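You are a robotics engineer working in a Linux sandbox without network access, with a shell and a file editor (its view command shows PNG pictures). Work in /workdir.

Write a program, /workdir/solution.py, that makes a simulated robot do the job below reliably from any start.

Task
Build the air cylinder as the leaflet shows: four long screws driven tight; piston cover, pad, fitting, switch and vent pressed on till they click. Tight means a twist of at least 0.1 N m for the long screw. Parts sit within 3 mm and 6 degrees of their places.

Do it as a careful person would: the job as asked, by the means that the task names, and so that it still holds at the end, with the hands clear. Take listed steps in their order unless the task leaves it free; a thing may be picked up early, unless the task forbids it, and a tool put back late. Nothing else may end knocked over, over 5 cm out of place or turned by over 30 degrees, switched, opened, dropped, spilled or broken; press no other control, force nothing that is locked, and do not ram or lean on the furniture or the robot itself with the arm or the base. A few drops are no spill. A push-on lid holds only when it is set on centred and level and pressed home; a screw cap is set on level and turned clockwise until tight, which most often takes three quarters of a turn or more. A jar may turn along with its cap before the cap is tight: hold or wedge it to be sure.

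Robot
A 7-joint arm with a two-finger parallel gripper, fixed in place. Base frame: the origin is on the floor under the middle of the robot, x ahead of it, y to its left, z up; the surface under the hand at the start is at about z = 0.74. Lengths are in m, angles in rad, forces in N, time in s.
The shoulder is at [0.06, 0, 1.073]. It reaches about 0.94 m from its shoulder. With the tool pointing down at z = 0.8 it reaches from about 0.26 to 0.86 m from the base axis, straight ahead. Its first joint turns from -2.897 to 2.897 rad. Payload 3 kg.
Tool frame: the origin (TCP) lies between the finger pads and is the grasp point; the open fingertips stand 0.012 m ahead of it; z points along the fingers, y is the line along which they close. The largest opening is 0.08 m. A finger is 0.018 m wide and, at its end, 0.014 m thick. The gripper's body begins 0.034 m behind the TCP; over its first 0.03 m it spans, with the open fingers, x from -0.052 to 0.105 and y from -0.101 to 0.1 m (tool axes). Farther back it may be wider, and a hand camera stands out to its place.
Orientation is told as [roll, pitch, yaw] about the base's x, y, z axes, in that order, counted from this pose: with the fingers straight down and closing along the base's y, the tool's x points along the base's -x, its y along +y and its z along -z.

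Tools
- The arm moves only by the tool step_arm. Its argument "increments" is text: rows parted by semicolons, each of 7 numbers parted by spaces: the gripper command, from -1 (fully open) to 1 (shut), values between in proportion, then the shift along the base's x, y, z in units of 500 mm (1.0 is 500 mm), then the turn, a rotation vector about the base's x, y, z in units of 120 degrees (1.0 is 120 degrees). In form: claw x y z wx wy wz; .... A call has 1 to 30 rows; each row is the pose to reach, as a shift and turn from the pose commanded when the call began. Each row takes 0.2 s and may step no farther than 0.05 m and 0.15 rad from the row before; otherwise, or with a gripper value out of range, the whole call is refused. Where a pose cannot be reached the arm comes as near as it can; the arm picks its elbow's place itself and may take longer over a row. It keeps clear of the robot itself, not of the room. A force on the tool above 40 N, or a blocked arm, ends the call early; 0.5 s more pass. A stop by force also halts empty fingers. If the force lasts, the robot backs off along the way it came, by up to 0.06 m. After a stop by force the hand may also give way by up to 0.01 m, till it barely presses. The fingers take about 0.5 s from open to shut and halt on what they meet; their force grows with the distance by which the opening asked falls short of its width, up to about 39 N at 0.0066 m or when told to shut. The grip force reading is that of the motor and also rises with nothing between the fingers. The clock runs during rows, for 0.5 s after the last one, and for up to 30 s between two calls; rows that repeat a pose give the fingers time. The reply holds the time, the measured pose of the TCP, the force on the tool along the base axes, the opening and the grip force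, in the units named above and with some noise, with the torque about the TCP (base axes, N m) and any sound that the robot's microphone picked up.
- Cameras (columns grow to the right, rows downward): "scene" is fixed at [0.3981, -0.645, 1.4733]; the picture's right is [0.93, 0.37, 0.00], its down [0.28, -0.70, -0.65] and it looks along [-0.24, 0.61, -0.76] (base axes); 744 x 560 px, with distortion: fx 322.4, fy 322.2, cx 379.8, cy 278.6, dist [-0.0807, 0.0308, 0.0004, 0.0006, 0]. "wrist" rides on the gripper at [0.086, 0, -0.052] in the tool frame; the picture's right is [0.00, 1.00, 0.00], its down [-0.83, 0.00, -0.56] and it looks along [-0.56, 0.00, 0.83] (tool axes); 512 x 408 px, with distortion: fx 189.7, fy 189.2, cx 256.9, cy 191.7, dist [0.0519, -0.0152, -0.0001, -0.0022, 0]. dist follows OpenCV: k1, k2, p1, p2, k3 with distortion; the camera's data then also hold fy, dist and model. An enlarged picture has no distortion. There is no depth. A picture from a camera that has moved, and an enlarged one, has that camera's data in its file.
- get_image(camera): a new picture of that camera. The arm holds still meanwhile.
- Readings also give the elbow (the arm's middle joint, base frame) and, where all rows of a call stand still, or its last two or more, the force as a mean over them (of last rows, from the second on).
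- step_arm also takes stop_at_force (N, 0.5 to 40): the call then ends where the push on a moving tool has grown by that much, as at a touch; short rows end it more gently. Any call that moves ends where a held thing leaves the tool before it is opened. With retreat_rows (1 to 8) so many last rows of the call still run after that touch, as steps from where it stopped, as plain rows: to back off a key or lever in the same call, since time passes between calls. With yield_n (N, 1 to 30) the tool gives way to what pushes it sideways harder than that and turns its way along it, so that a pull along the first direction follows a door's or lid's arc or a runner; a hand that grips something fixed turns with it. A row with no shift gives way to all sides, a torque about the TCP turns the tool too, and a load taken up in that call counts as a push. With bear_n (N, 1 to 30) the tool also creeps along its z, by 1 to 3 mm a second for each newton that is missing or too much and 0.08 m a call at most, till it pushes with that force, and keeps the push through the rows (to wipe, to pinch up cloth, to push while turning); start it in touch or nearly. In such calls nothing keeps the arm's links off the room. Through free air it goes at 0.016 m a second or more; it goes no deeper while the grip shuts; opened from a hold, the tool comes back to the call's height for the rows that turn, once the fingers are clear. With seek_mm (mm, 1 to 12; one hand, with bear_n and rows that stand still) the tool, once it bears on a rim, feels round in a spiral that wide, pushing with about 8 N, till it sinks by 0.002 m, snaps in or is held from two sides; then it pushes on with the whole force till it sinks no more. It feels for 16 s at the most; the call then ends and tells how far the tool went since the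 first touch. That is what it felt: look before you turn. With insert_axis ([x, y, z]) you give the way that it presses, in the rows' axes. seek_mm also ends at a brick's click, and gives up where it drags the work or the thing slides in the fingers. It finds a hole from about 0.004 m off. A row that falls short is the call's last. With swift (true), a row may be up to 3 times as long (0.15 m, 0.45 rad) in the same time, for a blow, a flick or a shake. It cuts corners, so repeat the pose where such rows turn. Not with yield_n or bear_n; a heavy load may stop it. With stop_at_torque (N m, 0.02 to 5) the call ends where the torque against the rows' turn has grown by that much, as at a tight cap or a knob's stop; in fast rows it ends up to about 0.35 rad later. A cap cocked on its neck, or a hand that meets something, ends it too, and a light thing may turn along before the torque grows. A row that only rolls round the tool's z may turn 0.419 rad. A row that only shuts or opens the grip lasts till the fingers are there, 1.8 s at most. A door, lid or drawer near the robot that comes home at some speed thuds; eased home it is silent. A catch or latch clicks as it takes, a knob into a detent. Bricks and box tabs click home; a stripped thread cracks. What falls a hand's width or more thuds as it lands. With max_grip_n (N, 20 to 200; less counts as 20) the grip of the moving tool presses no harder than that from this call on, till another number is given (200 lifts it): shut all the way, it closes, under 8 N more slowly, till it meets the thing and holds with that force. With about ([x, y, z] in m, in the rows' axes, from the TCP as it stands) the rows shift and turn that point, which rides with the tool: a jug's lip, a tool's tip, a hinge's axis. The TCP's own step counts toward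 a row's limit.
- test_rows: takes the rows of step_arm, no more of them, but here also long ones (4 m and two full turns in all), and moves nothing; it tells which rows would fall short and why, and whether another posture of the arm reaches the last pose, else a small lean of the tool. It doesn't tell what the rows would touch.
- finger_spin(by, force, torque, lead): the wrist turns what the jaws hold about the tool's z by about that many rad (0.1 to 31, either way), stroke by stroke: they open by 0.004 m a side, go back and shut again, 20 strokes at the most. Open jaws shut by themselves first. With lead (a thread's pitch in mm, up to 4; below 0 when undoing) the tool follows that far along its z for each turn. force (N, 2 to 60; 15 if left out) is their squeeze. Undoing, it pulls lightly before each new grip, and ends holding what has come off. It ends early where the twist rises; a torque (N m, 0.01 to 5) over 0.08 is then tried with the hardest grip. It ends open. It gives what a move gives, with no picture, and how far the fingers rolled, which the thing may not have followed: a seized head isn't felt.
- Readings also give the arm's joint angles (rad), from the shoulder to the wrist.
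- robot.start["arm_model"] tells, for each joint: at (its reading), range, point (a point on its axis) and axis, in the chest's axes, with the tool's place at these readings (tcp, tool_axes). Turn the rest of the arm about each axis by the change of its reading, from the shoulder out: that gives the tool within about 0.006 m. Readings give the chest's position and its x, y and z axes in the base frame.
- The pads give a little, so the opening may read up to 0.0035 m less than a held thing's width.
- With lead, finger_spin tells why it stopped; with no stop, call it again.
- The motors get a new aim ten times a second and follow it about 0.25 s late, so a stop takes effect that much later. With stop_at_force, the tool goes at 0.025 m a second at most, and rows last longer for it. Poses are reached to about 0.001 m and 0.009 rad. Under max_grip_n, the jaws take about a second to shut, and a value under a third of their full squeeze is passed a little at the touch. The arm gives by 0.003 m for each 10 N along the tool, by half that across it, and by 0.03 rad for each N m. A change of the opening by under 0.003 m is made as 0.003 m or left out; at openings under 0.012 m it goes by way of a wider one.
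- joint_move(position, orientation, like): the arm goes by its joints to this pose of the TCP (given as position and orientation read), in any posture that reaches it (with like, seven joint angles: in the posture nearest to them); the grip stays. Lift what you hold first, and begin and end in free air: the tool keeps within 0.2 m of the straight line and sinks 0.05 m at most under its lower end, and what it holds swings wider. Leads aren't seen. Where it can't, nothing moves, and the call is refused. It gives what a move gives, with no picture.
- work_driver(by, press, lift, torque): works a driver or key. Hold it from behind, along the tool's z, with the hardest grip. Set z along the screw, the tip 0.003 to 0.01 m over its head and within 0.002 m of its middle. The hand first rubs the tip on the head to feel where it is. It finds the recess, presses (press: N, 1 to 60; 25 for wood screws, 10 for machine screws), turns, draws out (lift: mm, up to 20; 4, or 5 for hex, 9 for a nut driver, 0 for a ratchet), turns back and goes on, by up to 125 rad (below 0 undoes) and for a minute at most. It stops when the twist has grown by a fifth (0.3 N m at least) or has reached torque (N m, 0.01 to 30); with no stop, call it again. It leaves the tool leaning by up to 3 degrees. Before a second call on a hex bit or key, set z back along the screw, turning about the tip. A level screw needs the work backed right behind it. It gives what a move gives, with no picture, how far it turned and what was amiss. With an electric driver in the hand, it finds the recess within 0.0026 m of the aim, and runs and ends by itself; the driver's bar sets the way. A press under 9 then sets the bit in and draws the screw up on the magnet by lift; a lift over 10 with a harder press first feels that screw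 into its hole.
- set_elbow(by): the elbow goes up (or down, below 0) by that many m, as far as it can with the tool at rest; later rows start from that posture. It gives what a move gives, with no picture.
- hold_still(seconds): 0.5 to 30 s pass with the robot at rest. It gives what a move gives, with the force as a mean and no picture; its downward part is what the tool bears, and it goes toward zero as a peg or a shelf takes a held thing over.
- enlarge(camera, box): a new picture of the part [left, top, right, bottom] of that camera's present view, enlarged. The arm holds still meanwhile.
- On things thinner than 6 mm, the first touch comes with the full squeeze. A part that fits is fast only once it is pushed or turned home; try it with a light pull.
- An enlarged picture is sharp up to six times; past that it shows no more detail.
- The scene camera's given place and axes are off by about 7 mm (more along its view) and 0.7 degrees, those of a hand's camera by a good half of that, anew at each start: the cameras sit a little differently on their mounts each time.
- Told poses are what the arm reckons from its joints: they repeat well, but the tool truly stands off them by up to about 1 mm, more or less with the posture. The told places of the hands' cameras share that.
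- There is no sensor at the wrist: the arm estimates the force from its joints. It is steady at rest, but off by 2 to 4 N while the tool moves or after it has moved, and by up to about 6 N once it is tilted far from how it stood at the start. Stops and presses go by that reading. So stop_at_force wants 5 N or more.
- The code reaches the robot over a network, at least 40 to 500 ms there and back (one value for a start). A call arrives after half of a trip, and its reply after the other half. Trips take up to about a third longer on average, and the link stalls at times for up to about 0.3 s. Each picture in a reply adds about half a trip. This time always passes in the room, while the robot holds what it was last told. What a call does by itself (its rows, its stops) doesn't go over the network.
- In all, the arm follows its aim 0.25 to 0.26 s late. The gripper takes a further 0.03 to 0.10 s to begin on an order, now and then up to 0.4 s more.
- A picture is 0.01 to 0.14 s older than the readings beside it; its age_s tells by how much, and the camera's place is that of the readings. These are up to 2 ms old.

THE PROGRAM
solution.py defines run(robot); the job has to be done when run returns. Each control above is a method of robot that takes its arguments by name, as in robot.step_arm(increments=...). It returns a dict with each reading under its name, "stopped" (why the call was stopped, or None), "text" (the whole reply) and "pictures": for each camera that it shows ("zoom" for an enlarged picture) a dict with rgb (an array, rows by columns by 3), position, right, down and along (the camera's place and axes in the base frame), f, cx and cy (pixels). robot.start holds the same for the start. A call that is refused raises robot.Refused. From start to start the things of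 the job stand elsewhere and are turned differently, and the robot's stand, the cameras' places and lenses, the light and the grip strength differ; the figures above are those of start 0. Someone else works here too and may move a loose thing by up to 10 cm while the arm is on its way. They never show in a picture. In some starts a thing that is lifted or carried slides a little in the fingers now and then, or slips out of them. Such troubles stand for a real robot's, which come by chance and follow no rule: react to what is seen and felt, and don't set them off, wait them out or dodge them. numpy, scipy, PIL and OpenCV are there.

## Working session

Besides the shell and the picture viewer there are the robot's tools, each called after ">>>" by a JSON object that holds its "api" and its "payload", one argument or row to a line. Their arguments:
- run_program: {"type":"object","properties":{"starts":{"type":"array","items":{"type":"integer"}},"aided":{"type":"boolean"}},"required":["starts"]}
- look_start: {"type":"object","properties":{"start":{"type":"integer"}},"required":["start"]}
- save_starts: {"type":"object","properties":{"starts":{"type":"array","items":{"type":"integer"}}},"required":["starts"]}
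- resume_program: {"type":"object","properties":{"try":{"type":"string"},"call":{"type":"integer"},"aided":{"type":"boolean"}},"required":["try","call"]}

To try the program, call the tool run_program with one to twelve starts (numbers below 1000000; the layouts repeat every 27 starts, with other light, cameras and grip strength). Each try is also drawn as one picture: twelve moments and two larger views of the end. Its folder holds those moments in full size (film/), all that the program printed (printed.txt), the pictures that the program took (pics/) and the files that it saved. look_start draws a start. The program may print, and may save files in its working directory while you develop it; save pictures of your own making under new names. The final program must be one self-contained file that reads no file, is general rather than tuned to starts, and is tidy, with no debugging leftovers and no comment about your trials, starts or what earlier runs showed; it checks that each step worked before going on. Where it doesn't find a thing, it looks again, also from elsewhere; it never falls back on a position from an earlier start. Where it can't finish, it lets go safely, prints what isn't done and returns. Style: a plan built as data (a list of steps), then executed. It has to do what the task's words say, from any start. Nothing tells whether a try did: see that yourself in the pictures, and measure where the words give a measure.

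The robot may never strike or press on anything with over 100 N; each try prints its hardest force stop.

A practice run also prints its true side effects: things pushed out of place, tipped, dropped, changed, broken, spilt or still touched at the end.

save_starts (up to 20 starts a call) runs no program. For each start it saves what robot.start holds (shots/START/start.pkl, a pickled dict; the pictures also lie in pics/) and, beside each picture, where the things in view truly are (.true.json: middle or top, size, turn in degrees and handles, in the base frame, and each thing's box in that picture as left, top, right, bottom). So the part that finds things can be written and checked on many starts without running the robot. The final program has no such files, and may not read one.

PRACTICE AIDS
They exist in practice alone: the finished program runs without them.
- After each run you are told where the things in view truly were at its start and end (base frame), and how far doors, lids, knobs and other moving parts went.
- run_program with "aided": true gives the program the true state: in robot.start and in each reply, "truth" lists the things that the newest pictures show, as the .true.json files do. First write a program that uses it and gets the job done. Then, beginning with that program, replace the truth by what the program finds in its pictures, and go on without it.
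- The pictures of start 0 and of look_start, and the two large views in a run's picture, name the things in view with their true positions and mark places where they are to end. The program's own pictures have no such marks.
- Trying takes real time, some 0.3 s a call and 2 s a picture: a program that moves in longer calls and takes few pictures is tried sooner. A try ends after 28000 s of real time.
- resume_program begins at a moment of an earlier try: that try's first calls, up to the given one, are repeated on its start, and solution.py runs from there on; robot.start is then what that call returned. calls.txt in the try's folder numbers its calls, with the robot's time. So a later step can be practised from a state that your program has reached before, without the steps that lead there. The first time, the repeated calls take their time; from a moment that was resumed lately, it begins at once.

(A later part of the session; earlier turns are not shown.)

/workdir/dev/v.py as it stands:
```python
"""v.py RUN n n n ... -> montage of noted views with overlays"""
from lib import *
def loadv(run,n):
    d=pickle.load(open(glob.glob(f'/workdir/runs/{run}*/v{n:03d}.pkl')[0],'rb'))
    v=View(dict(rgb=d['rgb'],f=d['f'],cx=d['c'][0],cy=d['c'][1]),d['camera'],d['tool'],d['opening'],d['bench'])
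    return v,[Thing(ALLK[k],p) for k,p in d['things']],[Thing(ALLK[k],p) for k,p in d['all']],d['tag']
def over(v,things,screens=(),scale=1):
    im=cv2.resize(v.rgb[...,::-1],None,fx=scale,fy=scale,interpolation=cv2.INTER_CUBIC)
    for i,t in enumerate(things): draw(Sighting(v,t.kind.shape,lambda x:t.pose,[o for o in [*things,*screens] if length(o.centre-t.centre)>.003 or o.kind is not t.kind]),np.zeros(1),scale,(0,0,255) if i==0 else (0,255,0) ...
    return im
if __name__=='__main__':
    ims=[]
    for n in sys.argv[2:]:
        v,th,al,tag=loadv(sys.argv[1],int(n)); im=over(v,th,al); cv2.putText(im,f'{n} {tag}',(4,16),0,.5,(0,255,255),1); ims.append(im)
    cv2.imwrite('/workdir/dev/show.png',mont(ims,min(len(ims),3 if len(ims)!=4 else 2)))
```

```bash
cd /workdir; cat dev/src/85_untangle.py dev/src/90_skills.py
```

```text
# ---------------------------------------------------------------- making room

@dataclass
class Drag:
    """A way to slide a thing along the bench under the fingertips."""
    thing: Thing
    pick: Stance
    path: list                  # the tool's poses on the way, in its frame at the start


class Untangler:
    """Plans the moves after which a part that is hemmed in, or at the edge of the arm's reach, can be taken."""

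    def __init__(self, surveyor, planner):
        self.surveyor, self.planner, self.chain, self.things = surveyor, planner, planner.chain, planner.things

    def rooms(self, spots, points):
        """How much room the hand has at spots, less what they lie beyond easy reach."""
        shadows = np.minimum(1.5 * (points[:, 2] - BENCH_Z), 0.1)
        return np.array([(np.linalg.norm(points[:, :2] - spot[:2], axis=1) - shadows).min()
                         - max(0.0, length(flat(spot - self.chain.shoulder)) - 0.75) for spot in spots])

    def free_spots(self, scene):
        """Places on the bench that are in easy reach and clear of everything; the roomiest first."""
        spots = np.array([flat(self.chain.shoulder) + reach * turn(UP * yaw)[:, 0] + UP * BENCH_Z
                          for reach in np.arange(0.44, 0.73, 0.02) for yaw in np.arange(-np.pi, np.pi, 0.035)])
        spots = spots[self.surveyor.inside(spots) > 0.07]
        rooms = self.rooms(spots, obstacles(dict.fromkeys(self.things + scene))[::3])
        for _ in range(6):
            spot = spots[rooms.argmax()]
            rooms[np.linalg.norm(spots - spot, axis=1) < 0.06] = -1
            yield spot

    def way_aside(self, thing, scene, seat, clearances):
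        """A transfer to a free spot; with a seat, to one from which it can later go there. None if there is none."""
        kind, others, planner = thing.kind, obstacles(self.things, thing), self.planner
        if not planner.can_take(thing, others, clearances):
            return None
        rests = sorted(kind.rests, key=lambda rest: abs(rest[2, 2] - thing.pose[2, 2]))[:1]
        rests = [shifted(rest, -flat(apply(rest, kind.shape.centre))) for rest in rests + list(kind.tumbles) * thing.tumbled
                 if Thing(kind, rest).skin[:, 2].min() < 2 * MM]
        scene = [other for other in scene if other is not thing]
        for spot, rest in product(self.free_spots(scene), rests):
            laid = [Thing(kind, pose(spot) @ spin @ rest) for spin in spins_of(8)]
            near = around(others, spot, 0.2) * [1, 1, 0] + UP * laid[0].centre[2]
            laid = [there for there in laid if there.distance(near).min(initial=1) > 0.015]
            if seat:
                distinct = laid if kind.folds or abs(rest[2, 2]) < 0.7 else laid[:1]
                later = [planner.transfer(there, seat, scene) for there in distinct]
                least = min((way.cost for way in later if way), default=0)
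                laid = [there for there, way in zip(laid, cycle(later)) if way and way.cost < least + 1]
            poses = [there.pose @ spin for there in laid for spin in spins_of(kind.folds or 2)]
            transfer = poses and planner.transfer(thing, Seat(poses, 5 * MM), self.things, clearances)
            if transfer:
                return transfer
        return None

    def footholds(self, thing, points):
        """The stances with both fingertips, or one of the open fingers, on a thing's top; the best first."""
        own, near, stances = tops(thing.skin), around(points, thing.centre, 0.25), []
        contacts = [(0.55 * thing.kind.grips[0].width * MM, 0.0)]
        contacts += [(WIDE_OPEN, side * (WIDE_OPEN / 2 + 7 * MM)) for side in (-1, 1) if thing.upright]
        yaws = np.arange(0, 360, 10) * DEG if thing.upright else thing.yaw + np.array([0, np.pi])
        options = []
        for (opening, side), yaw, tilt in product(contacts, yaws, np.arange(-55, 56, 5) * DEG):
            tool = fingertips_on(thing.centre, yaw, tilt, side)
            if self.chain.may_reach(tool):
                tool = shifted(tool, UP * lift_needed(tool, opening, own, 0.0))
                costs = (cost for margin, _, cost in CLEARANCES if not lift_needed(tool, opening, near, margin))
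                if not lift_needed(tool, opening, near, CLEARANCES[-1][0]):
                    options.append((next(costs) + bool(side) + 2 * abs(tilt) + self.planner.wryness(tool), tool, opening))
        for cost, tool, opening in sorted(options, key=itemgetter(0)):
            stances += filter(None, [self.planner.stance(tool, cost, opening, points)])
            if len(stances) == 40:
                break
        return sorted(stances, key=attrgetter("cost"))

    def slides(self, thing):
        """The paths along which a thing can slide without meeting anything, each as a list of moves."""
        near = [other for other in self.things if other is not thing and other.distance(thing.centre) < 0.2]
        skin = thing.skin[::3]

        def gaps(move):
            return np.array([other.distance(apply(move, skin)).min() for other in near])

        least = np.minimum(gaps(pose()), 6 * MM) - MM
        twists = np.array([0, 45, -45, 90, -90] if thing.kind.folds else [0]) * DEG
        for way, reach, twist in product(spins_of(18), (0.02, 0.04, 0.07, 0.1), twists):
            shares = np.linspace(0, 1, 2 + int(max(reach / 0.006, abs(twist) / 0.12)))[1:]
            path = [nudged(pose(), share * np.r_[reach * way[:3, 0], 0, 0, twist], thing.centre) for share in shares]
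            if all((gaps(move) > least).all() for move in path[::-1]):
                yield path

    def follows(self, stance, path, points):
        """Whether the hand keeps clear, and the arm keeps its posture, on a path from a stance."""
        near = around(points, stance.tool[:3, 3], 0.3)
        if any(lift_needed(move @ stance.tool, stance.opening, near, 1.5 * MM) for move in path[::-1]):
            return False
        joints = self.chain.solve(path[-1] @ stance.tool, stance.joints)
        return joints is not None and arm_room(self.chain, joints, points) > 12 * MM

    def drag(self, thing):
        """A drag to where a low thing can be taken or, failing that, has more room. None if there is none."""
        points = obstacles(self.things, thing)
        low = thing.kind in LOOSE and thing.skin[:, 2].max() < BENCH_Z + 0.045
        stances = self.footholds(thing, points) if low else []
        paths = list(self.slides(thing)) if stances else []
        ends = [thing.centre] + [apply(path[-1], thing.centre) for path in paths]
        rooms, inside = np.minimum(self.rooms(ends, points), 0.05), self.surveyor.inside(ends)
        gains = rooms[1:] - rooms[0] - [len(path) * MM for path in paths]
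        fallback = None
        for k in np.argsort(-gains):
            path, onward = paths[k], inside[k + 1] > min(0.05, inside[0])
            stance = onward and next((stance for stance in stances if self.follows(stance, path, points)), None)
            if stance:
                drag = Drag(thing, stance, [inverse(stance.tool) @ move @ stance.tool for move in path])
                if self.planner.can_take(Thing(thing.kind, path[-1] @ thing.pose), points, ROOMY[:-1]):
                    return drag
                fallback = fallback or (drag if gains[k] > 0 else None)
        return fallback

    def way_out(self, thing, scene, seat=None):
        """The safest move that frees a thing: a roomy transfer, else a drag, else a tight transfer. Or None."""
        if is_covered(thing, self.things):
            return None
        return (self.way_aside(thing, scene, seat, ROOMY) or self.drag(thing)
                or self.way_aside(thing, scene, seat, CLEARANCES))

    def remedy(self, thing, seat, scene):
        """A move of a thing, or of a loose neighbour, after which the thing can go to a seat. Or None."""
        def is_free_without(*others):
            return self.planner.transfer(thing, seat, [other for other in scene if other not in others])

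        gaps = {other: other.distance(thing.skin).min() for other in self.surveyor.loose(*LOOSE)
                if other in scene and other is not thing}
        near, blockers = sorted((other for other in gaps if gaps[other] < 0.12), key=gaps.get), []
        if near and is_free_without(*near):
            blockers = [other for other in near if is_free_without(other)] or near[:1]
        ways = [self.way_out(thing, scene, seat)] + [self.way_out(other, scene) for other in blockers]
        if not any(ways):
            ways = [self.way_out(other, scene) for other in near if gaps[other] < other.skin[:, 2].max() - BENCH_Z + 0.015]
        return min(filter(None, ways), key=lambda way: way.pick.cost + 2 * isinstance(way, Drag), default=None)


# ---------------------------------------------------------------- handling the parts

# What may have become of a hold (as gripped, turned, slid): how much speaks against it, how far the thing is
# tipped about the line of the fingers, and the spread from there along and about the tool's axes.
SLID = [6 * MM, 0.6 * MM, 6 * MM, 0.02, 0.12, 0.02]
HOLDS = [(0.0, 0.0, [1.2 * MM, 0.6 * MM, 1.2 * MM, 0.01, 0.02, 0.01]),
         (0.04, 0.0, [1.5 * MM, 0.6 * MM, 1.5 * MM, 0.01, 0.07, 0.01]),
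         (0.07, 0.0, SLID), (0.09, 0.2, SLID), (0.09, -0.2, SLID)]
# How far to the side of the aim a part is set on one try after another: across and along the line of the fingers.
DITHER = MM * np.array([[0, 0, 0], [0, 0, 0], [2, 0, 0], [-2, 0, 0], [0, 1.5, 0], [0, -1.5, 0]])


def measure_hold(kind, grasp, view, work):
    """A held thing as a view shows it: (the share of its edges borne out, the thing, whether it has moved)."""
    between, fits = view.tool @ pose(UP * 3 * MM), []
    for doubt, tip, spread in HOLDS:
        start = Thing(kind, nudged(view.tool @ grasp.hold, np.r_[0, 0, 0, tip * between[:3, 1]], between[:3, 3]))
        held, support = measure(start, [view], [*spread, grasp.grip.squash], work, between)
        fits.append((support - doubt, held, doubt > 0))
    return max(fits, key=itemgetter(0))


class Hand:
    """Takes things, carries them and sets them down, by what the camera shows and the arm feels."""

    def __init__(self, surveyor, planner):
        self.surveyor, self.planner = surveyor, planner
        self.pilot, self.camera = surveyor.pilot, surveyor.camera
        self.arm, self.things = self.pilot.arm, surveyor.things
        self.taken = None           # the transfer by which the load was taken

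    def look(self, points, margin):
        view = self.camera.look(points, margin)
        self.arm.tool = view.tool
        return view

    def lower(self, goal, speed=0.025, force=8):
        """Goes to a pose unless it meets something. Returns by how much it stays above it."""
        self.arm.move(goal, speed=speed, stop_at_force=force)
        return self.arm.tool[2, 3] - goal[2, 3]

    def sink(self, goal):
        """Lowers the load; a rim that it meets may steer it aside. Returns by how much it stays above the goal."""
        short, before = self.lower(goal), 1.0
        while 1.5 * MM < short < before - 0.7 * MM:
            short, before = self.lower(shifted(self.arm.tool, -UP * short), 0.015, 12), short
        return short

    def withdraw(self, least=0.06):
        """Rises till the fingers are above what stands near them."""
        tool = self.arm.tool
        top = around(obstacles(self.things), tool[:3, 3], 0.03)[:, 2].max(initial=0)
        goals = [shifted(tool, UP * 0.02), shifted(tool, UP * max(least, top + 0.035 - tool[2, 3]))]
        if not self.arm.move(*goals, speed=[0.05, 0.15]):
            self.arm.move(goals[-1], speed=0.05)

    def holds(self):
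        grip = self.taken.grasp.grip
        return self.arm.opening / MM > 0.3 * grip.width + 0.7 * grip.closed

    def require_load(self):
        if not self.holds():
            kind, self.pilot.load = self.pilot.load.kind, None
            raise Lost(kind)

    def updated(self, way, planned):
        """The pose planned for taking or dragging a thing, now that it has been seen anew. It has to be clear still."""
        thing, pick = way.thing, way.pick
        change = np.r_[thing.centre - planned.centre, UP * wrap(thing.yaw - planned.yaw)]
        tool = nudged(pick.tool, change, planned.centre)
        if (thing not in self.things or length(change[:3]) > 10 * MM or abs(change[5]) > 10 * DEG
                or abs(thing.pose[2, 2] - planned.pose[2, 2]) > 0.1
                or lift_needed(tool, pick.opening, obstacles(self.things, thing), 0.0) > 3 * MM):
            raise Trouble(f"things about the {thing.kind.name} are not where they were")
        return tool

    def approach(self, way):
        """Comes to just above a thing, with a look at its surroundings and a close one at itself.
        Returns the pose to go down to."""
        thing, pick, pilot, surveyor = way.thing, way.pick, self.pilot, self.surveyor
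        planned = copy(thing)
        tall = [other.skin for other in surveyor.loose(*LOOSE)
                if other.centre[2] > BENCH_Z + 15 * MM and other.distance(thing.centre) < 0.2]
        self.arm.aim_fingers(pick.opening)
        pilot.travel(pilot.raised(shifted(pick.tool, UP * HEADROOM), Pilot.CRUISE), pick.joints)
        above = self.look(np.vstack([thing.skin, *tall]), 0.08)
        surveyor.review(above)
        pilot.travel(shifted(self.updated(way, planned), UP * 0.04), pick.joints)
        surveyor.confirm([thing], [above, self.look(thing.skin, 10 * MM)],
                         np.maximum(resting_spread(thing.kind, 1.5 * MM), MM))
        tool = self.updated(way, planned)
        clear = np.clip(thing.skin[:, 2].max() + 18 * MM - tool[2, 3], 10 * MM, 0.04)
        pilot.travel(shifted(tool, UP * clear), pick.joints)
        return tool

    def take(self, transfer):
        thing, grip, arm, pilot = transfer.thing, transfer.grasp.grip, self.arm, self.pilot
        short = self.lower(self.approach(transfer))
        if short < 2.5 * MM:
            arm.fingers(grip.closed * MM)
        NOTE("grip", thing.kind.name, short=short / MM, opening=arm.opening / MM, width=transfer.grasp.grip.width)
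        self.things.remove(thing)
        self.taken = transfer
        if not (self.holds() and -5 < arm.opening / MM - grip.width < 3):
            arm.fingers(transfer.pick.opening)
            self.withdraw()
            raise Lost(thing.kind)
        pilot.load = Thing(thing.kind, transfer.grasp.hold)
        lifted = shifted(arm.tool, UP * 0.03)
        arrived = arm.move(lifted, pilot.raised(lifted, Pilot.CRUISE), speed=[0.06, 0.2])
        self.require_load()
        pilot.require(arrived)

    def drag(self, drag):
        """Slides a thing along the bench, and looks where it has come to lie."""
        thing, arm = drag.thing, self.arm
        tool = self.approach(drag)
        push = float(np.clip(8 + arm.force[2], 4, 14))
        self.lower(shifted(tool, -UP * 5 * MM), force=6)
        start = arm.tool
        arm.move(start, start, *[start @ step for step in drag.path], speed=0.035, bear_n=push, insert_axis=[0, 0, -1])
        thing.pose = at_height(arm.tool, start[2, 3]) @ inverse(start) @ thing.pose
        NOTE("dragged", thing.kind.name, height=(start[2, 3] - tool[2, 3]) / MM, push=push, force=arm.force, went=(arm.tool[:3, 3] - start[:3, 3]) / MM)
        self.withdraw()
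        self.look_after(thing, 6 * MM)

    def look_after(self, thing, doubt):
        """Looks where a thing has come to rest."""
        self.surveyor.confirm([thing], [self.look(thing.skin, 10 * doubt)], resting_spread(thing.kind, doubt))

    def let_go(self, opening, thing):
        """Opens the fingers and rises. Returns the thing, which is taken to be at its pose."""
        self.arm.fingers(opening)
        self.pilot.load = None
        self.things.append(thing)
        self.withdraw()
        return thing

    def lay_down(self, stance):
        """Sets the load down by feel, and looks where it has come to lie."""
        tool = shifted(stance.tool, -UP * stance.fall)
        self.pilot.travel(shifted(tool, UP * (0.025 + self.rack_depth())), stance.joints)
        self.sink(tool)
        self.require_load()
        laid = Thing(self.pilot.load.kind, tool @ self.taken.grasp.hold)
        self.look_after(self.let_go(stance.opening, laid), 4 * MM)

    def rack_depth(self):
        """How far the load reached down into the furniture that it was taken from."""
        thing = self.taken.thing
        racks = [other.skin[:, 2].max() for other in self.things
                 if other.kind in FURNITURE and other.distance(thing.skin).min() < -3 * MM]
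        return max(racks, default=BENCH_Z) - BENCH_Z

    def work_shift(self, view, work, screen):
        """How far a view shows the work from where it is known to be, which is the arm's own error there."""
        return fit_edges([Sighting(view, thing.kind.shape, lambda x, t=thing.pose: shifted(t, x),
                                   in_line([screen] + [other for other in work if other is not thing], thing, view))
                          for thing in work], [MM, MM, MM])[0] if work else np.zeros(3)

    def aim(self, goal, work):
        """Measures the load in the fingers and the work under it, in one picture. Returns the pose
        of the tool that brings the load to its goal."""
        self.require_load()
        load, grasp = self.pilot.load, self.taken.grasp
        view = self.look(np.vstack([self.pilot.load_skin(self.arm.tool), Thing(load.kind, goal).skin]), 15 * MM)
        support, held, moved = measure_hold(load.kind, grasp, view, work)
        shift = self.work_shift(view, work, held)
        NOTE("aim", rank=moved, support=support, moved=(apply(inverse(view.tool), held.centre) - apply(grasp.hold, load.kind.shape.centre)) / MM, turned=angle_between((view.tool @ grasp.hold)[:3, 2], held.pose[:3, 2]) / DEG, shift=shift / MM, view=view, things=[held] + [Thing(t.kind, shifted(t.pose, shift)) for t in work])
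        if support < 0.16:
            raise Trouble(f"the {load.kind.name} is not to be made out in the fingers")
        load.pose = inverse(view.tool) @ held.pose
        if moved:
            grasp.hold = load.pose
        rot = goal[:3, :3] if load.kind.folds else turn_between(held.pose[:3, 2], goal[:3, 2]) @ held.pose[:3, :3]
        return pose(goal[:3, 3] + shift, rot) @ inverse(load.pose)

    def bring(self, seat, place=None):
        """Carries the load to just above the mouth of a seat. Returns the stance for letting go, as aimed."""
        for _ in range(3):
            grasp, kind = self.taken.grasp, self.pilot.load.kind
            place = place or self.planner.place(grasp.grip, grasp.hold, seat, obstacles(self.things))
            if not place:
                raise Trouble(f"the {kind.name} cannot be set down as it is held")
            seated = shifted(place.tool, -UP * place.fall)
            goal = Thing(kind, seated @ grasp.hold)
            bottom, girth = goal.skin[:, 2].min(), np.linalg.norm((goal.skin - goal.pose[:3, 3])[:, :2], axis=1).max()
            top = around(obstacles(seat.work), goal.pose[:3, 3], girth + 2 * MM)[:, 2].max(initial=seat.mouth)
            high, low = top + 25 * MM - bottom, max(seat.mouth + 8 * MM - bottom, place.fall)
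            self.pilot.travel(shifted(seated, UP * high), place.joints)
            tool = self.aim(goal.pose, seat.work)
            if length(tool[:3, 3] - seated[:3, 3]) < 8 * MM and angle_between(tool[:3, 2], seated[:3, 2]) < 5 * DEG:
                self.pilot.require(self.arm.move(shifted(tool, UP * (high - 12 * MM)), shifted(tool, UP * low), speed=0.05))
                return replace(place, tool=shifted(self.aim(goal.pose, seat.work), UP * place.fall))
            place = None
        raise Trouble(f"the {kind.name} does not stay put in the fingers")

    def line_up(self, tool):
        """Moves level till the tool is straight above a pose."""
        apart = inverse(tool) @ at_height(self.arm.tool, tool[2, 3])
        if length(apart[:3, 3]) > 0.3 * MM or length(rotvec_of(apart[:3, :3])) > 0.3 * DEG:
            self.arm.move(at_height(tool, max(self.arm.tool[2, 3] - 3 * MM, tool[2, 3])), speed=0.02)

    def set_down(self, seat, place=None):
        """Sets the load in a seat, far enough for it to be guided the rest of the way. Returns the thing."""
        for offset in DITHER:
            aimed = self.bring(seat, place)
            tool = shifted(aimed.tool, turn(UP * (heading(aimed.tool[:3, 1]) - np.pi / 2)) @ offset)
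            self.line_up(tool)
            start = self.arm.tool
            short = self.sink(tool)
            NOTE("lowered", short=short / MM, fall=aimed.fall / MM, force=self.arm.force)
            allowed = max(seat.most_fall - aimed.fall, 1.5 * MM)
            if short > allowed and seat.firm and self.holds():
                self.arm.bear_down(8, seek_mm=4)
                short = self.arm.tool[2, 3] - tool[2, 3]
                NOTE("felt", short=short / MM, aside=(self.arm.tool[:3, 3] - tool[:3, 3]) @ turn(UP * (heading(tool[:3, 1]) - np.pi / 2)) / MM, force=self.arm.force)
            self.require_load()
            if short < allowed:
                return self.let_go(aimed.opening, Thing(self.pilot.load.kind, seat.poses[0]))
            self.arm.move(at_height(self.arm.tool, start[2, 3]), speed=0.05)
            place = None
        raise Trouble(f"the {self.pilot.load.kind.name} does not go in")

    def locate(self, thing, work, reach):
        """Looks for a thing at its pose and up to a height above it. Returns it as seen, or None."""
        view = self.look(np.vstack([thing.skin, thing.skin + UP * reach]), 20 * MM)
        shift, best, most = self.work_shift(view, work, thing), None, 0.15
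        for lift in np.arange(0, reach + MM, 4 * MM):
            score, seen = verified(Thing(thing.kind, shifted(thing.pose, shift + UP * lift)), [view],
                                   [0.7 * MM, 0.7 * MM, 1.5 * MM, 0.03, 0.03, 0.03], work)
            score *= 1.25 if lift == 0 else 1
            if score > most:
                best, most = Thing(thing.kind, shifted(seen.pose, -shift)), score
        NOTE("locate", thing.kind.name, score=most, off=((best or thing).centre - thing.centre) / MM, lean=angle_between((best or thing).pose[:3, 2], UP) / DEG, yaw=wrap((best or thing).yaw - thing.yaw) / DEG, shift=shift / MM, view=view, things=[Thing(thing.kind, shifted((best or thing).pose, shift))])
        return best

    def touch(self, thing, opening, above):
        """Lowers the fingertips on a thing that may stand some way above its pose, and pushes it lightly.
        Returns how far above its pose they find it."""
        stance = self.planner.pushing(thing, opening)
        self.arm.aim_fingers(opening)
        self.pilot.travel(shifted(stance.tool, UP * (above + 8 * MM)), stance.joints)
        height = self.lower(shifted(stance.tool, -UP * 9 * MM), force=12) - 9 * MM
        NOTE("touch", thing.kind.name, height=height / MM, force=self.arm.force)
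        return height

    def press(self, force):
        """Pushes down, a little harder each time, till there is a click. Returns whether there was one."""
        for _ in range(10):
            if "snap" in self.arm.sounds or self.arm.force[2] > force:
                break
            if not self.arm.move(shifted(self.arm.tool, -UP * 3 * MM), speed=0.015):
                break
            NOTE("pressing", z=(self.arm.tool[2, 3] - BENCH_Z) / MM, force=self.arm.force)
        return "snap" in self.arm.sounds

    def drive(self):
        """Feels for the recess under the driver's tip and bears on it, which runs the driver till
        its clutch clicks. Returns where the tip was then, or None if there was no click."""
        arm, slack = self.arm, self.arm.twist
        arm.sounds = ""
        arm.bear_down(16, seek_mm=4)
        for _ in range(4):
            if "click" not in arm.sounds:
                arm.bear_down(18)
        tip = apply(arm.tool @ self.pilot.load.pose, UP * BIT_TIP * MM)
        self.draw_out(tip, slack)
        return tip if "click" in arm.sounds else None

    def draw_out(self, tip, slack):
        """Lifts the bit out of the recess, after giving way to the twist that would wedge it there."""
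        arm = self.arm
        for _ in range(6):
            twist = arm.twist - slack
            NOTE("draw out", twist=twist, force=arm.force, z=arm.tool[2, 3] / MM)
            if abs(twist) > 0.15:
                arm.move(nudged(arm.tool, np.r_[np.zeros(5), np.clip(0.07 * twist, -0.05, 0.05)], tip))
            elif arm.move(shifted(arm.tool, UP * 12 * MM), speed=0.02, stop_at_force=25):
                break
        self.pilot.require(arm.move(shifted(arm.tool, UP * 0.025), speed=0.04))
```

```bash
cd /workdir; cat dev/src/95_plan.py dev/run.py; cat dev/h.py dev/mk.sh dev/final.sh dev/lg.sh
```

```text
# ---------------------------------------------------------------- the steps

class Survey:
    def __str__(self):
        return "find the fixture, the parts and the driver"

    def run(self, job):
        job.surveyor.survey()


class ClearWays:
    def __str__(self):
        return "move aside the parts that would be hard to get at"

    def run(self, job):
        """Goes through the plan in thought, and makes room where a part could not be taken in its turn."""
        used, added = [], []
        for step in PLAN:
            if isinstance(step, Put):
                seat = step.seat(job)
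                transfer = job.clear_way(step.kind, seat, used, added)
                used += [transfer.thing] if transfer else job.parts(step.kind, seat, used)[:1]
                added.append(Thing(step.kind, seat.poses[0]))


@dataclass
class Put:
    """Sets a part in its seat. Lengths are in mm, in the fixture's frame."""
    kind: Kind
    height: float               # of the seat
    mouth: float                # the height of the rim or pin that guides the part
    most_fall: float            # how far it may slide down by itself
    astride: float = 0          # the opening at which the fingertips bear on its top
    at: tuple = (0, 0)
    firm: bool = False          # the mouth bears being felt for

    def __str__(self):
        return f"put the {self.kind.name} in its place"

    def seat(self, job):
        seated = job.frame() @ pose(np.r_[self.at, self.height] * MM)
        return Seat([seated @ likeness for likeness in self.kind.likenesses()], self.most_fall * MM,
                    job.frame()[2, 3] + self.mouth * MM, tuple(job.surveyor.built), self.firm)

    def run(self, job):
        seat = self.seat(job)
        job.find(self.kind)
        transfer = (job.clear_way(self.kind, seat)
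                    or job.planner.best_transfer(job.parts(self.kind, seat), seat, job.things, CLEARANCES))
        if not transfer:
            raise Trouble(f"the hand cannot get at the {self.kind.name}")
        NOTE("plan", self.kind.name, cost=(transfer.pick.cost, transfer.place.cost), fall=transfer.place.fall / MM, tilt=[np.arctan2(T[2, 0], -T[2, 2]) / DEG for T in (transfer.pick.tool, transfer.place.tool)])
        job.arm.sounds = ""
        job.hand.take(transfer)
        try:
            thing = job.hand.set_down(seat, transfer.place)
        except Lost:
            if length(flat(job.arm.tool[:3, 3] - seat.poses[0][:3, 3])) > 0.05:
                raise
            thing = job.hand.let_go(transfer.place.opening, Thing(self.kind, seat.poses[0]))
        self.check(job, thing, seat)
        job.surveyor.built.append(thing)

    def check(self, job, thing, seat):
        """Makes sure that the part has gone all the way down; one that hangs is pushed on."""
        hand = job.hand
        seen = hand.locate(thing, seat.work, 12 * MM)
        if seen and length(seen.centre - thing.centre) < 3 * MM and angle_between(seen.pose[:3, 2], UP) < 4 * DEG:
            thing.pose = nudged(thing.pose, np.r_[np.zeros(5), wrap(seen.yaw - thing.yaw)])
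            return
        reach = seat.mouth + 15 * MM - thing.pose[2, 3]
        height = hand.touch(thing, self.astride * MM, reach)
        hand.withdraw()
        if abs(height) > 3 * MM:
            seen = height > 0 and hand.locate(thing, seat.work, reach)
            if not seen:
                job.things.remove(thing)
                raise Lost(thing.kind)
            thing.pose = seen.pose
            raise Trouble(f"the {thing.kind.name} is stuck above its seat")


@dataclass
class Press:
    """Presses the part that was put last."""
    kind: Kind
    astride: float = 0

    def __str__(self):
        return f"press the {self.kind.name} on till it clicks"

    def run(self, job):
        job.hand.touch(job.surveyor.built[-1], self.astride * MM, 3 * MM)
        clicked = job.hand.press(35)
        job.hand.withdraw()
        if not clicked:
            raise Trouble(f"the {self.kind.name} did not click")


@dataclass
class Drive:
    """Drives a long screw, with the electric driver."""
    at: tuple

    def __str__(self):
        return "drive a long screw tight"

    def run(self, job):
        standing, driven = (job.frame() @ pose(np.r_[self.at, height] * MM) for height in (SCREW_SET, SCREW_DRIVEN))
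        screw = min((thing for thing in job.surveyor.built if thing.kind is SCREW),
                    key=lambda thing: length(thing.pose[:3, 3] - standing[:3, 3]))
        head = screw.skin[:, 2].max()
        over = at_height(standing, head + (4 - BIT_TIP) * MM)
        seat = Seat([over @ spin for spin in spins_of(12)], 0.0, head, tuple(job.surveyor.built))
        job.hold(DRIVER, seat)
        tool = job.hand.bring(seat).tool
        job.hand.line_up(tool)
        job.hand.lower(tool)
        tip = job.hand.drive()
        NOTE("driven", tip=None if tip is None else apply(inverse(driven), tip) / MM)
        job.hand.require_load()
        if tip is None or tip[2] > Thing(SCREW, driven).skin[:, 2].max() - MM:
            raise Trouble("the screw is not driven home")
        screw.pose = driven


class ReturnDriver:
    def __str__(self):
        return "put the electric driver back in its rack"

    def run(self, job):
        rack = next(thing for thing in job.things if thing.kind is DRIVER_RACK)
        seat = Seat([job.driver_home], 0.03, rack.skin[:, 2].max())
        job.hold(DRIVER, seat)
        driver = job.hand.set_down(seat)
        job.hand.look_after(driver, 2 * MM)
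        if driver not in job.things or length(driver.pose[:3, 3] - job.driver_home[:3, 3]) > 10 * MM:
            raise Trouble("the driver is not in its rack")


BLOCK_TOP, BOSS_TOP, PISTON_TOP, BARREL_TOP, CAP_TOP, ROD_SHOULDER, ROD_TIP = 34, 44, 74, 137.4, 155.6, 178, 191.3
SCREW_SET, SCREW_DRIVEN = 32.5, 26.5

PLAN = [
    Survey(),
    ClearWays(),
    Put(GASKET, 34, BOSS_TOP, most_fall=8, astride=42),
    Put(FITTING, 24.3, BLOCK_TOP, most_fall=8, at=PORT, firm=True),
    Press(FITTING),
    Put(SWITCH, 20.7, BLOCK_TOP, most_fall=10, at=POCKET, firm=True),
    Press(SWITCH),
    Put(ROD, 35.8, BOSS_TOP, most_fall=4),
    Put(SEAL, 49, ROD_SHOULDER, most_fall=125, astride=25),
    Put(MAGNET, 57, ROD_SHOULDER, most_fall=117, astride=25),
    Put(SEAL, 65, ROD_SHOULDER, most_fall=109, astride=25),
    Put(COVER, 74, ROD_SHOULDER, most_fall=100, astride=21),
    Press(COVER, astride=21),
    Put(SPRING, 82, ROD_SHOULDER, most_fall=90, astride=21),
    Put(BUMPER, 122.5, ROD_SHOULDER, most_fall=52, astride=21),
    Put(BARREL, 37.4, PISTON_TOP, most_fall=28, astride=34),
    Put(CAP, 137.6, BARREL_TOP, most_fall=4, astride=34),
    *[Put(SCREW, SCREW_SET, CAP_TOP, most_fall=25, at=at) for at in BOLTS],
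    *[Drive(at) for at in BOLTS],
    ReturnDriver(),
    Put(BUSH, 139.6, ROD_SHOULDER, most_fall=13, astride=21),
    Put(WIPER, 160.8, ROD_SHOULDER, most_fall=14, astride=21),
    Put(PAD, 178.3, ROD_TIP, most_fall=9, firm=True),
    Press(PAD),
    Put(VENT, 144.6, CAP_TOP, most_fall=8, at=VENT_HOLE, firm=True),
    Press(VENT),
]


# ---------------------------------------------------------------- the job

class Job:
    VEERS = np.array([0, 0, 50, -50, 100, -100]) * DEG      # each new try at a step comes from another side

    def __init__(self, robot):
        self.arm, self.things = Arm(robot), []
        self.pilot = Pilot(self.arm, self.things)
        self.surveyor = Surveyor(self.pilot, Camera(self.arm))
        self.planner = Planner(self.arm.chain, self.things)
        self.untangler = Untangler(self.surveyor, self.planner)
        self.hand = Hand(self.surveyor, self.planner)
        self.driver_home = None

    def frame(self):
        """The fixture's frame; once the front cap is on, turned as that is."""
        built = self.surveyor.built
        host = next((thing for thing in built if thing.kind is CAP), built[0])
        return pose(built[0].pose[:3, 3], host.pose[:3, :3])

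    def parts(self, kind, seat, used=()):
        """The parts to choose from for a seat: one that is stuck there, or else all of the kind."""
        parts = [thing for thing in self.surveyor.loose(kind) if thing not in used]
        return [thing for thing in parts if length(flat(thing.centre - seat.poses[0][:3, 3])) < 15 * MM] or parts

    def shift(self, way):
        """Moves a thing out of the way."""
        NOTE(type(way).__name__, way.thing.kind.name, cost=way.pick.cost, opening=way.pick.opening / MM, tilt=np.arctan2(way.pick.tool[2, 0], -way.pick.tool[2, 2]) / DEG)
        if isinstance(way, Drag):
            self.hand.drag(way)
        else:
            self.hand.take(way)
            self.hand.lay_down(way.place)

    def find(self, kind):
        """Makes sure that a loose thing of a kind is known. If none is to be seen, looks under the big parts."""
        if not self.surveyor.loose(kind) and self.surveyor.search_bench([kind]):
            for cover in self.surveyor.loose(CAP, BARREL, ROD):
                spot, way = cover.centre, self.untangler.way_out(cover, self.things)
                if way:
                    self.shift(way)
                    if not self.surveyor.search_near([kind], spot):
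                        return
            raise Trouble(f"the {kind.name} is not to be seen")

    def clear_way(self, kind, seat, used=(), added=()):
        """Moves things aside till a part of a kind can be brought to a seat with room to spare, in a scene
        that lacks the used things and has the added ones. Returns the transfer for that, or None."""
        for moves_left in (4, 3, 2, 1, 0):
            scene = [thing for thing in self.things if thing not in used] + list(added)
            parts = self.parts(kind, seat, used)
            transfer = self.planner.best_transfer(parts, seat, scene)
            remedies = (self.untangler.remedy(part, seat, scene) for part in parts)
            remedy = moves_left and not transfer and next(filter(None, remedies), None)
            if not remedy:
                NOTE("rehearsed", kind.name, cost=(transfer.pick.cost, transfer.place.cost) if transfer else "NONE")
                break
            NOTE("making room for", kind.name)
            self.shift(remedy)
        return transfer

    def hold(self, kind, seat):
        """Takes a tool for use at a seat, unless it is in the hand."""
        if not self.pilot.load:
            self.find(kind)
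            transfer = self.planner.best_transfer(self.surveyor.loose(kind), seat, self.things, CLEARANCES)
            if not transfer:
                raise Trouble(f"the hand cannot get at the {kind.name}")
            self.hand.take(transfer)
            if self.driver_home is None:
                self.driver_home = levelled(transfer.thing)

    def recover(self, trouble, keep=None):
        """Puts the load back, unless it is of the kind to keep, and searches for a part that has gone astray."""
        try:
            if self.pilot.load:
                self.arm.fingers(self.hand.taken.grasp.grip.closed * MM)
                self.hand.require_load()
                if self.pilot.load.kind is not keep:
                    self.hand.lay_down(self.hand.taken.pick)
        except Lost as lost:
            trouble = lost
        if isinstance(trouble, Lost):
            self.arm.aim_fingers(WIDE_OPEN)
            self.surveyor.fallen.add(trouble.kind)
            self.surveyor.search_near([trouble.kind], self.arm.tool[:3, 3])

    def do(self, step):
        for veer in self.VEERS:
            self.planner.veer = veer
            try:
                return step.run(self)
            except Trouble as trouble:
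                print(f"While trying to {step}: {trouble}.")
                NOTE("TROUBLE", trouble)
                self.recover(trouble, keep=DRIVER)
        raise Trouble(f"could not {step}")

    def finish(self):
        """Leaves the hand empty and well above the bench."""
        try:
            self.recover(None)
        except Trouble:
            self.hand.lower(at_height(self.arm.tool, BENCH_Z))
            self.arm.fingers(WIDE_OPEN)
            self.pilot.load = None
        self.arm.move(self.pilot.raised(self.arm.tool, 0.28), speed=0.1)


def run(robot):
    job, steps = Job(robot), list(PLAN)
    try:
        while steps:
            job.do(steps[0])
            steps.pop(0)
    except (Trouble, robot.Refused) as trouble:
        print(f"Stopped: {trouble}. Not done: {'; '.join(map(str, steps))}.")
    job.finish()
    if not steps:
        print("The air cylinder is built.")


# ---------------------------------------------------------------- DEV HARNESS
import pickle, os, json, time, traceback
CFG = json.load(open('/workdir/dev/cfg.json'))
KINDS = {k.name: k for k in list(globals().values()) if isinstance(k, Kind)}
TIMES = {}; LOG = []; PICS = [0]; CLOCK = [0.0]; CALLS = [0]
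def fmt(v):
    if isinstance(v, str) or v is None: return str(v)
    a = np.asarray(v, float)
    return '%.2f' % a if a.ndim == 0 else '[' + ' '.join('%.2f' % x for x in a.ravel()) + ']'
def log(s):
    with open('log.txt', 'a') as f: f.write('%6.1f %s\n' % (CLOCK[0], s))
def NOTE(*a, view=None, things=(), quiet=False, **k):
    tag = ''
    if view is not None:
        PICS[0] += 1; tag = ' #%d' % PICS[0]
        pickle.dump(dict(rgb=view.rgb, f=view.f, c=view.centre + 0.5, camera=view.camera, tool=view.tool, hand=view.hand.kind.shape.solids[0].centre, bench=view.bench,
                         opening=JOB[0].arm.opening, things=[(t.kind.name, t.pose) for t in things], all=[(t.kind.name, t.pose) for t in JOB[0].pilot.things], tag=' '.join(map(str, a))), open('v%03d.pkl' % PICS[0], 'wb'))
    log(' '.join(map(str, a)) + ' ' + ' '.join(f'{n}={fmt(v)}' for n, v in k.items()) + tag)
JOB = [None]
class Tap:
    def __init__(s, robot, start): s.robot, s.start, s.Refused, s.last = robot, start, robot.Refused, robot.start
    def __getattr__(s, n):
        f = getattr(s.robot, n)
        def call(**k):
            t0 = time.time()
            try: r = f(**k); TIMES[n] = np.add(TIMES.get(n, 0), [1, time.time() - t0])
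            except s.Refused as e:
                log(f'   REFUSED {n}: {e}'); raise
            CLOCK[0] = r.get('clock', CLOCK[0]); CALLS[0] += 1
            if 'position' in r: s.last = r
            extra = [x for x in r if x not in ('clock', 'position', 'orientation', 'ft_force', 'moment', 'gripper_width', 'grip_force', 'joint angles', 'elbow', 'chest position', 'chest axes', 'stopped', 'text', 'pictures', 'truth', 'mean force') and not x.startswith(('joints allow', 'stopped in', 'stops so far'))]
            if r.get('stopped') or (extra and n != 'enlarge'): log(f'   {n}: stopped={str(r.get("stopped"))[:60]} F={fmt(r.get("ft_force", 0))} ' + ' '.join(f'{x}={r[x]}' for x in extra))
            with open('replies.txt', 'a') as g: g.write(f'--- {CALLS[0]} {n} ' + ' '.join(f'{a}={b}' for a, b in k.items() if a != 'increments') + '\n' + r.get('text', '') + '\n')
            return r
        return call
def pack(t): return (t.kind.name, t.pose)
def save_state(job, name, index):
    sv, cam = job.surveyor, job.surveyor.camera
    start = dict(job.arm.robot.start); load = None
    if job.pilot.load:
        k = job.hand.taken; g = k.grasp
        load = dict(load=pack(job.pilot.load), thing=pack(k.thing), grip=k.thing.kind.grips.index(g.grip), g=(g.tool, g.hold, g.cost), pick=vars(k.pick), place=vars(k.place))
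    pickle.dump(dict(start=start, index=index, calls=CALLS[0], things=[pack(t) for t in sv.things], built=[sv.things.index(t) for t in sv.built], load=load, home=job.driver_home, outline=sv.outline,
                     told_mount=cam.told_mount, error=cam.error, bench=cam.bench, offset=job.arm.offset, claw=job.arm.claw), open(f'state{index:02d}.pkl', 'wb'))
    log(f'== STATE {index} call {CALLS[0]} real {time.time() - T0:.0f}: {name}')
def load_state(robot, path):
    d = pickle.load(open(path, 'rb')); job = Job(Tap(robot, d['start'])); sv, cam = job.surveyor, job.surveyor.camera
    un = lambda a: Thing(KINDS[a[0]], a[1])
    sv.things.extend(un(a) for a in d['things']); sv.built.extend(sv.things[i] for i in d['built']); sv.fixture = sv.built[0]
    cam.told_mount, cam.error, cam.bench, job.arm.offset, job.arm.claw = d['told_mount'], d['error'], d['bench'], d['offset'], d['claw']
    job.driver_home = d.get('home')
    sv.outline = d['outline'] if 'outline' in d else apply(sv.fixture.pose, [[-.6,-.19,0],[.6,-.19,0],[.6,.41,0],[-.6,.41,0]])[:, :2].astype(np.float32)
    if d.get('load'):
        L = d['load']; job.pilot.load = un(L['load']); th = un(L['thing'])
        job.hand.taken = Transfer(th, Grasp(th.kind.grips[L['grip']], *L['g']), Stance(**L['pick']), Stance(**L['place']))
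    CALLS[0] = d['calls']
    if 'position' in robot.start: job.arm.read(robot.start)
    else: job.arm.read(job.arm.robot.hold_still(seconds=0.5))
    return job, d['index']
T0 = time.time()
def run(robot):
    try:
        if CFG.get('resume'):
            job, first = load_state(robot, CFG['resume']); first = CFG.get('first', first)
        else:
            job, first = Job(Tap(robot, robot.start)), 0
        JOB[0] = job
        if CFG.get('exec'): exec(open(CFG['exec']).read(), {**globals(), 'job': job})
        last = min(len(PLAN), CFG.get('until', 99))
        for index, step in list(enumerate(PLAN))[first:last]:
            if index: save_state(job, step, index)
            job.do(step)
            if not index: log('found: ' + ', '.join(t.kind.name for t in job.surveyor.things))
        save_state(job, 'end', max(first, last))
        job.finish()
    except Exception:
        log(traceback.format_exc()); print('EXC', traceback.format_exc()[-300:])
    print('real %.0f s' % (time.time() - T0), {k: v.round().tolist() for k, v in TIMES.items()}, 'cpu %.0f' % time.process_time())
#!/bin/sh
# usage: dev/mk.sh '{"resume":..., "until":..}'
cd /workdir; echo "${1:-{\}}" > dev/cfg.json; cat dev/src/*.py dev/h.py > solution.py; python3 -c "import ast;ast.parse(open('solution.py').read())"; cat dev/cfg.json
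#!/bin/sh
cd /workdir; cat dev/src/*.py dev/run.py | grep -v '^ *NOTE(' > solution.py; python3 -c "import ast;ast.parse(open('solution.py').read())"; grep -c NOTE solution.py; wc solution.py
#!/bin/sh
grep -v '  confirm\|  found\| aim \|pressing\|rehearsed\|step_arm: stopped=stopped in row .*changed\|draw out\|STATE\| grip ' /workdir/runs/$1/log.txt | cut -c1-${2:-150}
```

```bash
cd /workdir; cat dev/a1.py; cat dev/vv.py; cat dev/p1.py; ls runs | tail -20; df -h /workdir | tail -1
```

```text
"""evaluate in-hand fit on recorded aims"""
from v import *
import re
from multiprocessing import Pool
def cases(names):
    for f in sorted(glob.glob('runs/03[0-9]_*/log.txt')):
        L=open(f).read().split('\n'); run=f.split('/')[1]; first=False
        for l in L:
            if ' grip ' in l: first=True
            m=re.search(r' aim rank=(\d).*moved=\[(.*?)\] turned=(\S+).*#(\d+)',l)
            if m and first:
                first=False
                d=pickle.load(open(f'runs/{run}/v{int(m.group(4)):03d}.pkl','rb'))
                if d['things'][0][0] in names: yield run,int(m.group(4)),np.array(m.group(2).split(),float)*MM
def est(v,kind,hold,work,squash=1):
    sup,t,r=measure_hold(kind,Grasp(kind.grips[0],None,hold,0),v,work)
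    return inverse(v.tool)@t.pose,r,round(sup,2)
def work(c):
    run,n,moved=c; v,th,al,tag=loadv(run,n); t=th[0]; k=t.kind; sq=k.grips[0].squash
    rot=turn_between(t.pose[:3,2],UP*np.sign(t.pose[2,2]))@t.pose[:3,:3]
    c=t.centre-v.tool[:3,:3]@moved; hold=inverse(v.tool)@pose(c-rot@k.shape.centre,rot)
    h,r,s=est(v,k,hold,th[1:],sq); cen=lambda h:apply(h,k.shape.centre)
    out='%s:%d %s tilt %d r%d %s moved %s turn %.1f |'%(run,n,k.name[:7],np.arctan2(v.tool[2,0],-v.tool[2,2])/DEG,r,s,np.round((cen(h)-cen(hold))/MM,1),angle_between(h[:3,2],hold[:3,2])/DEG)
    rng=np.random.default_rng(n)
    for _ in range(int(os.environ.get('N',3))):
        x=np.r_[rng.uniform(-6,6)*MM,0,rng.uniform(-8,8)*MM,0,rng.uniform(-12,12)*DEG,0]
        g,r2,s2=est(v,k,nudged(h,x,UP*3*MM),th[1:],sq); tip=np.array([0,0,k.shape.skin[:,2].min() if (v.tool@h)[2,2]>0 else k.shape.skin[:,2].max()])
        out+=' %.1f/%.1f'%(length(flat(apply(v.tool@g,tip)-apply(v.tool@h,tip)))/MM,angle_between(g[:3,2],h[:3,2])/DEG)
    return out
import os
if __name__=='__main__':
    cv2.setNumThreads(1)
    with Pool(2) as p:
        for o in p.imap(work,list(cases(sys.argv[1:]))): print(o.replace('_start',':'),flush=True)
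"""vv.py run:n run:n ..."""
from v import *
ims=[]
for a in sys.argv[1:]:
    r,n=a.split(':'); v,th,al,tag=loadv(r,int(n)); im=over(v,th,al); cv2.putText(im,f'{a} {tag}',(4,16),0,.5,(0,255,255),1); ims.append(im)
cv2.imwrite('/workdir/dev/show.png',mont(ims,min(len(ims),3 if len(ims)!=4 else 2)))
from lib import *
import lib, traceback
from multiprocessing import Pool
TT=pickle.load(open('dev/found/true.pkl','rb'))
tilt=lambda T:round(np.arctan2(T[2,0],-T[2,2])/DEG)
def setup(s):
    d=pickle.load(open(SV[s],'rb'))
    class R: start={**d['start'],'pictures':{'wrist':{'position':np.array(d['start']['position'])+[-.086,0,.052]}}}
    job=Job(R()); job.things+= [t for t in found(s) if t.kind not in LOOSE and t.kind is not GASKET]+[Thing(ALLK[n],p) for n,p in TT[s]]
    job.surveyor.fixture=job.things[0]; job.surveyor.built=[job.things[0]]
    job.surveyor.outline=apply(job.things[0].pose, [[-.6,-.19,0],[.6,-.19,0],[.6,.41,0],[-.6,.41,0]])[:, :2].astype(np.float32)
    return job
def work(s):
    job=setup(s); out=[]; t0=time.time(); pl=job.planner
    class H:
        def take(h,x): h.x=x
        def lay_down(h,st):
            x=h.x; old=x.thing.centre; x.thing.pose=shifted(st.tool,-UP*st.fall)@x.grasp.hold
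            out.append('[aside %s %.1f/%.1f by %d]'%(x.thing.kind.name,x.pick.cost,x.place.cost,length(x.thing.centre-old)/MM))
        def drag(h,x):
            old=copy(x.thing); x.thing.pose=x.pick.tool@x.path[-1]@inverse(x.pick.tool)@old.pose
            out.append('[DRAG %s %.1f op%d t%d by %s tw %d]'%(old.kind.name,x.pick.cost,x.pick.opening/MM,tilt(x.pick.tool),np.round(job.frame()[:3,:3].T@(x.thing.centre-old.centre)/MM)[:2],wrap(x.thing.yaw-old.yaw)/DEG))
    job.hand=H()
    try:
        ClearWays().run(job); out.append('(%.0fs)'%(time.time()-t0))
        for step in PLAN:
            if isinstance(step,Put):
                k=step.kind; seat=step.seat(job); t1=time.time()
                if not job.parts(k,seat): out.append('(no %s)'%k.name); job.things.append(Thing(k,seat.poses[0])); job.surveyor.built.append(job.things[-1]); continue
                x=job.clear_way(k,seat) or out.append('tight') or pl.best_transfer(job.parts(k,seat),seat,job.things,CLEARANCES)
                if x:
                    t=x.thing
                    if '-v' in sys.argv or x.pick.cost>3 or x.place.cost>5.5 or time.time()-t1>6: out.append('%s %.1f/%.1f t%d/%d f%d %.0fs'%(k.name[-6:],x.pick.cost,x.place.cost,tilt(x.pick.tool),tilt(x.place.tool),x.place.fall/MM,time.time()-t1))
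                else: t=job.parts(k,seat)[0]; out.append('**%s NONE'%k.name)
                t.pose=seat.poses[0]; job.surveyor.built.append(t)
                try: pl.pushing(t,step.astride*MM)
                except Trouble as e: out.append('**nopush '+k.name)
        st=Drive(BOLTS[0]); over=job.frame()@pose(np.r_[BOLTS[0],164]*MM)
        x=pl.best_transfer(job.surveyor.loose(DRIVER),Seat([over@s for s in spins_of(12)],0.0),job.things,CLEARANCES)
        out.append('driver %.1f t%d'%(x.pick.cost,tilt(x.pick.tool)) if x else '**driver NONE')
    except Exception: out.append(traceback.format_exc())
    return '%d %.0fs '%(s,time.time()-t0)+'; '.join(out)
if __name__=='__main__':
    cv2.setNumThreads(1)
    with Pool(2) as p:
        for o in p.imap(work,[int(a) for a in sys.argv[1:] if a!='-v'] or sorted(SV)): print(o,flush=True)
019_start13
020_start13
021_start13
022_start13
023_start13
024_start13
025_start27
026_start27
027_start27
028_start27
029_start27
030_start30
030_start54
031_start30
032_start125
032_start31
032_start59
032_start63
032_start69
032_start97
/dev/vda        252G  3.7G   78G   5% /
```

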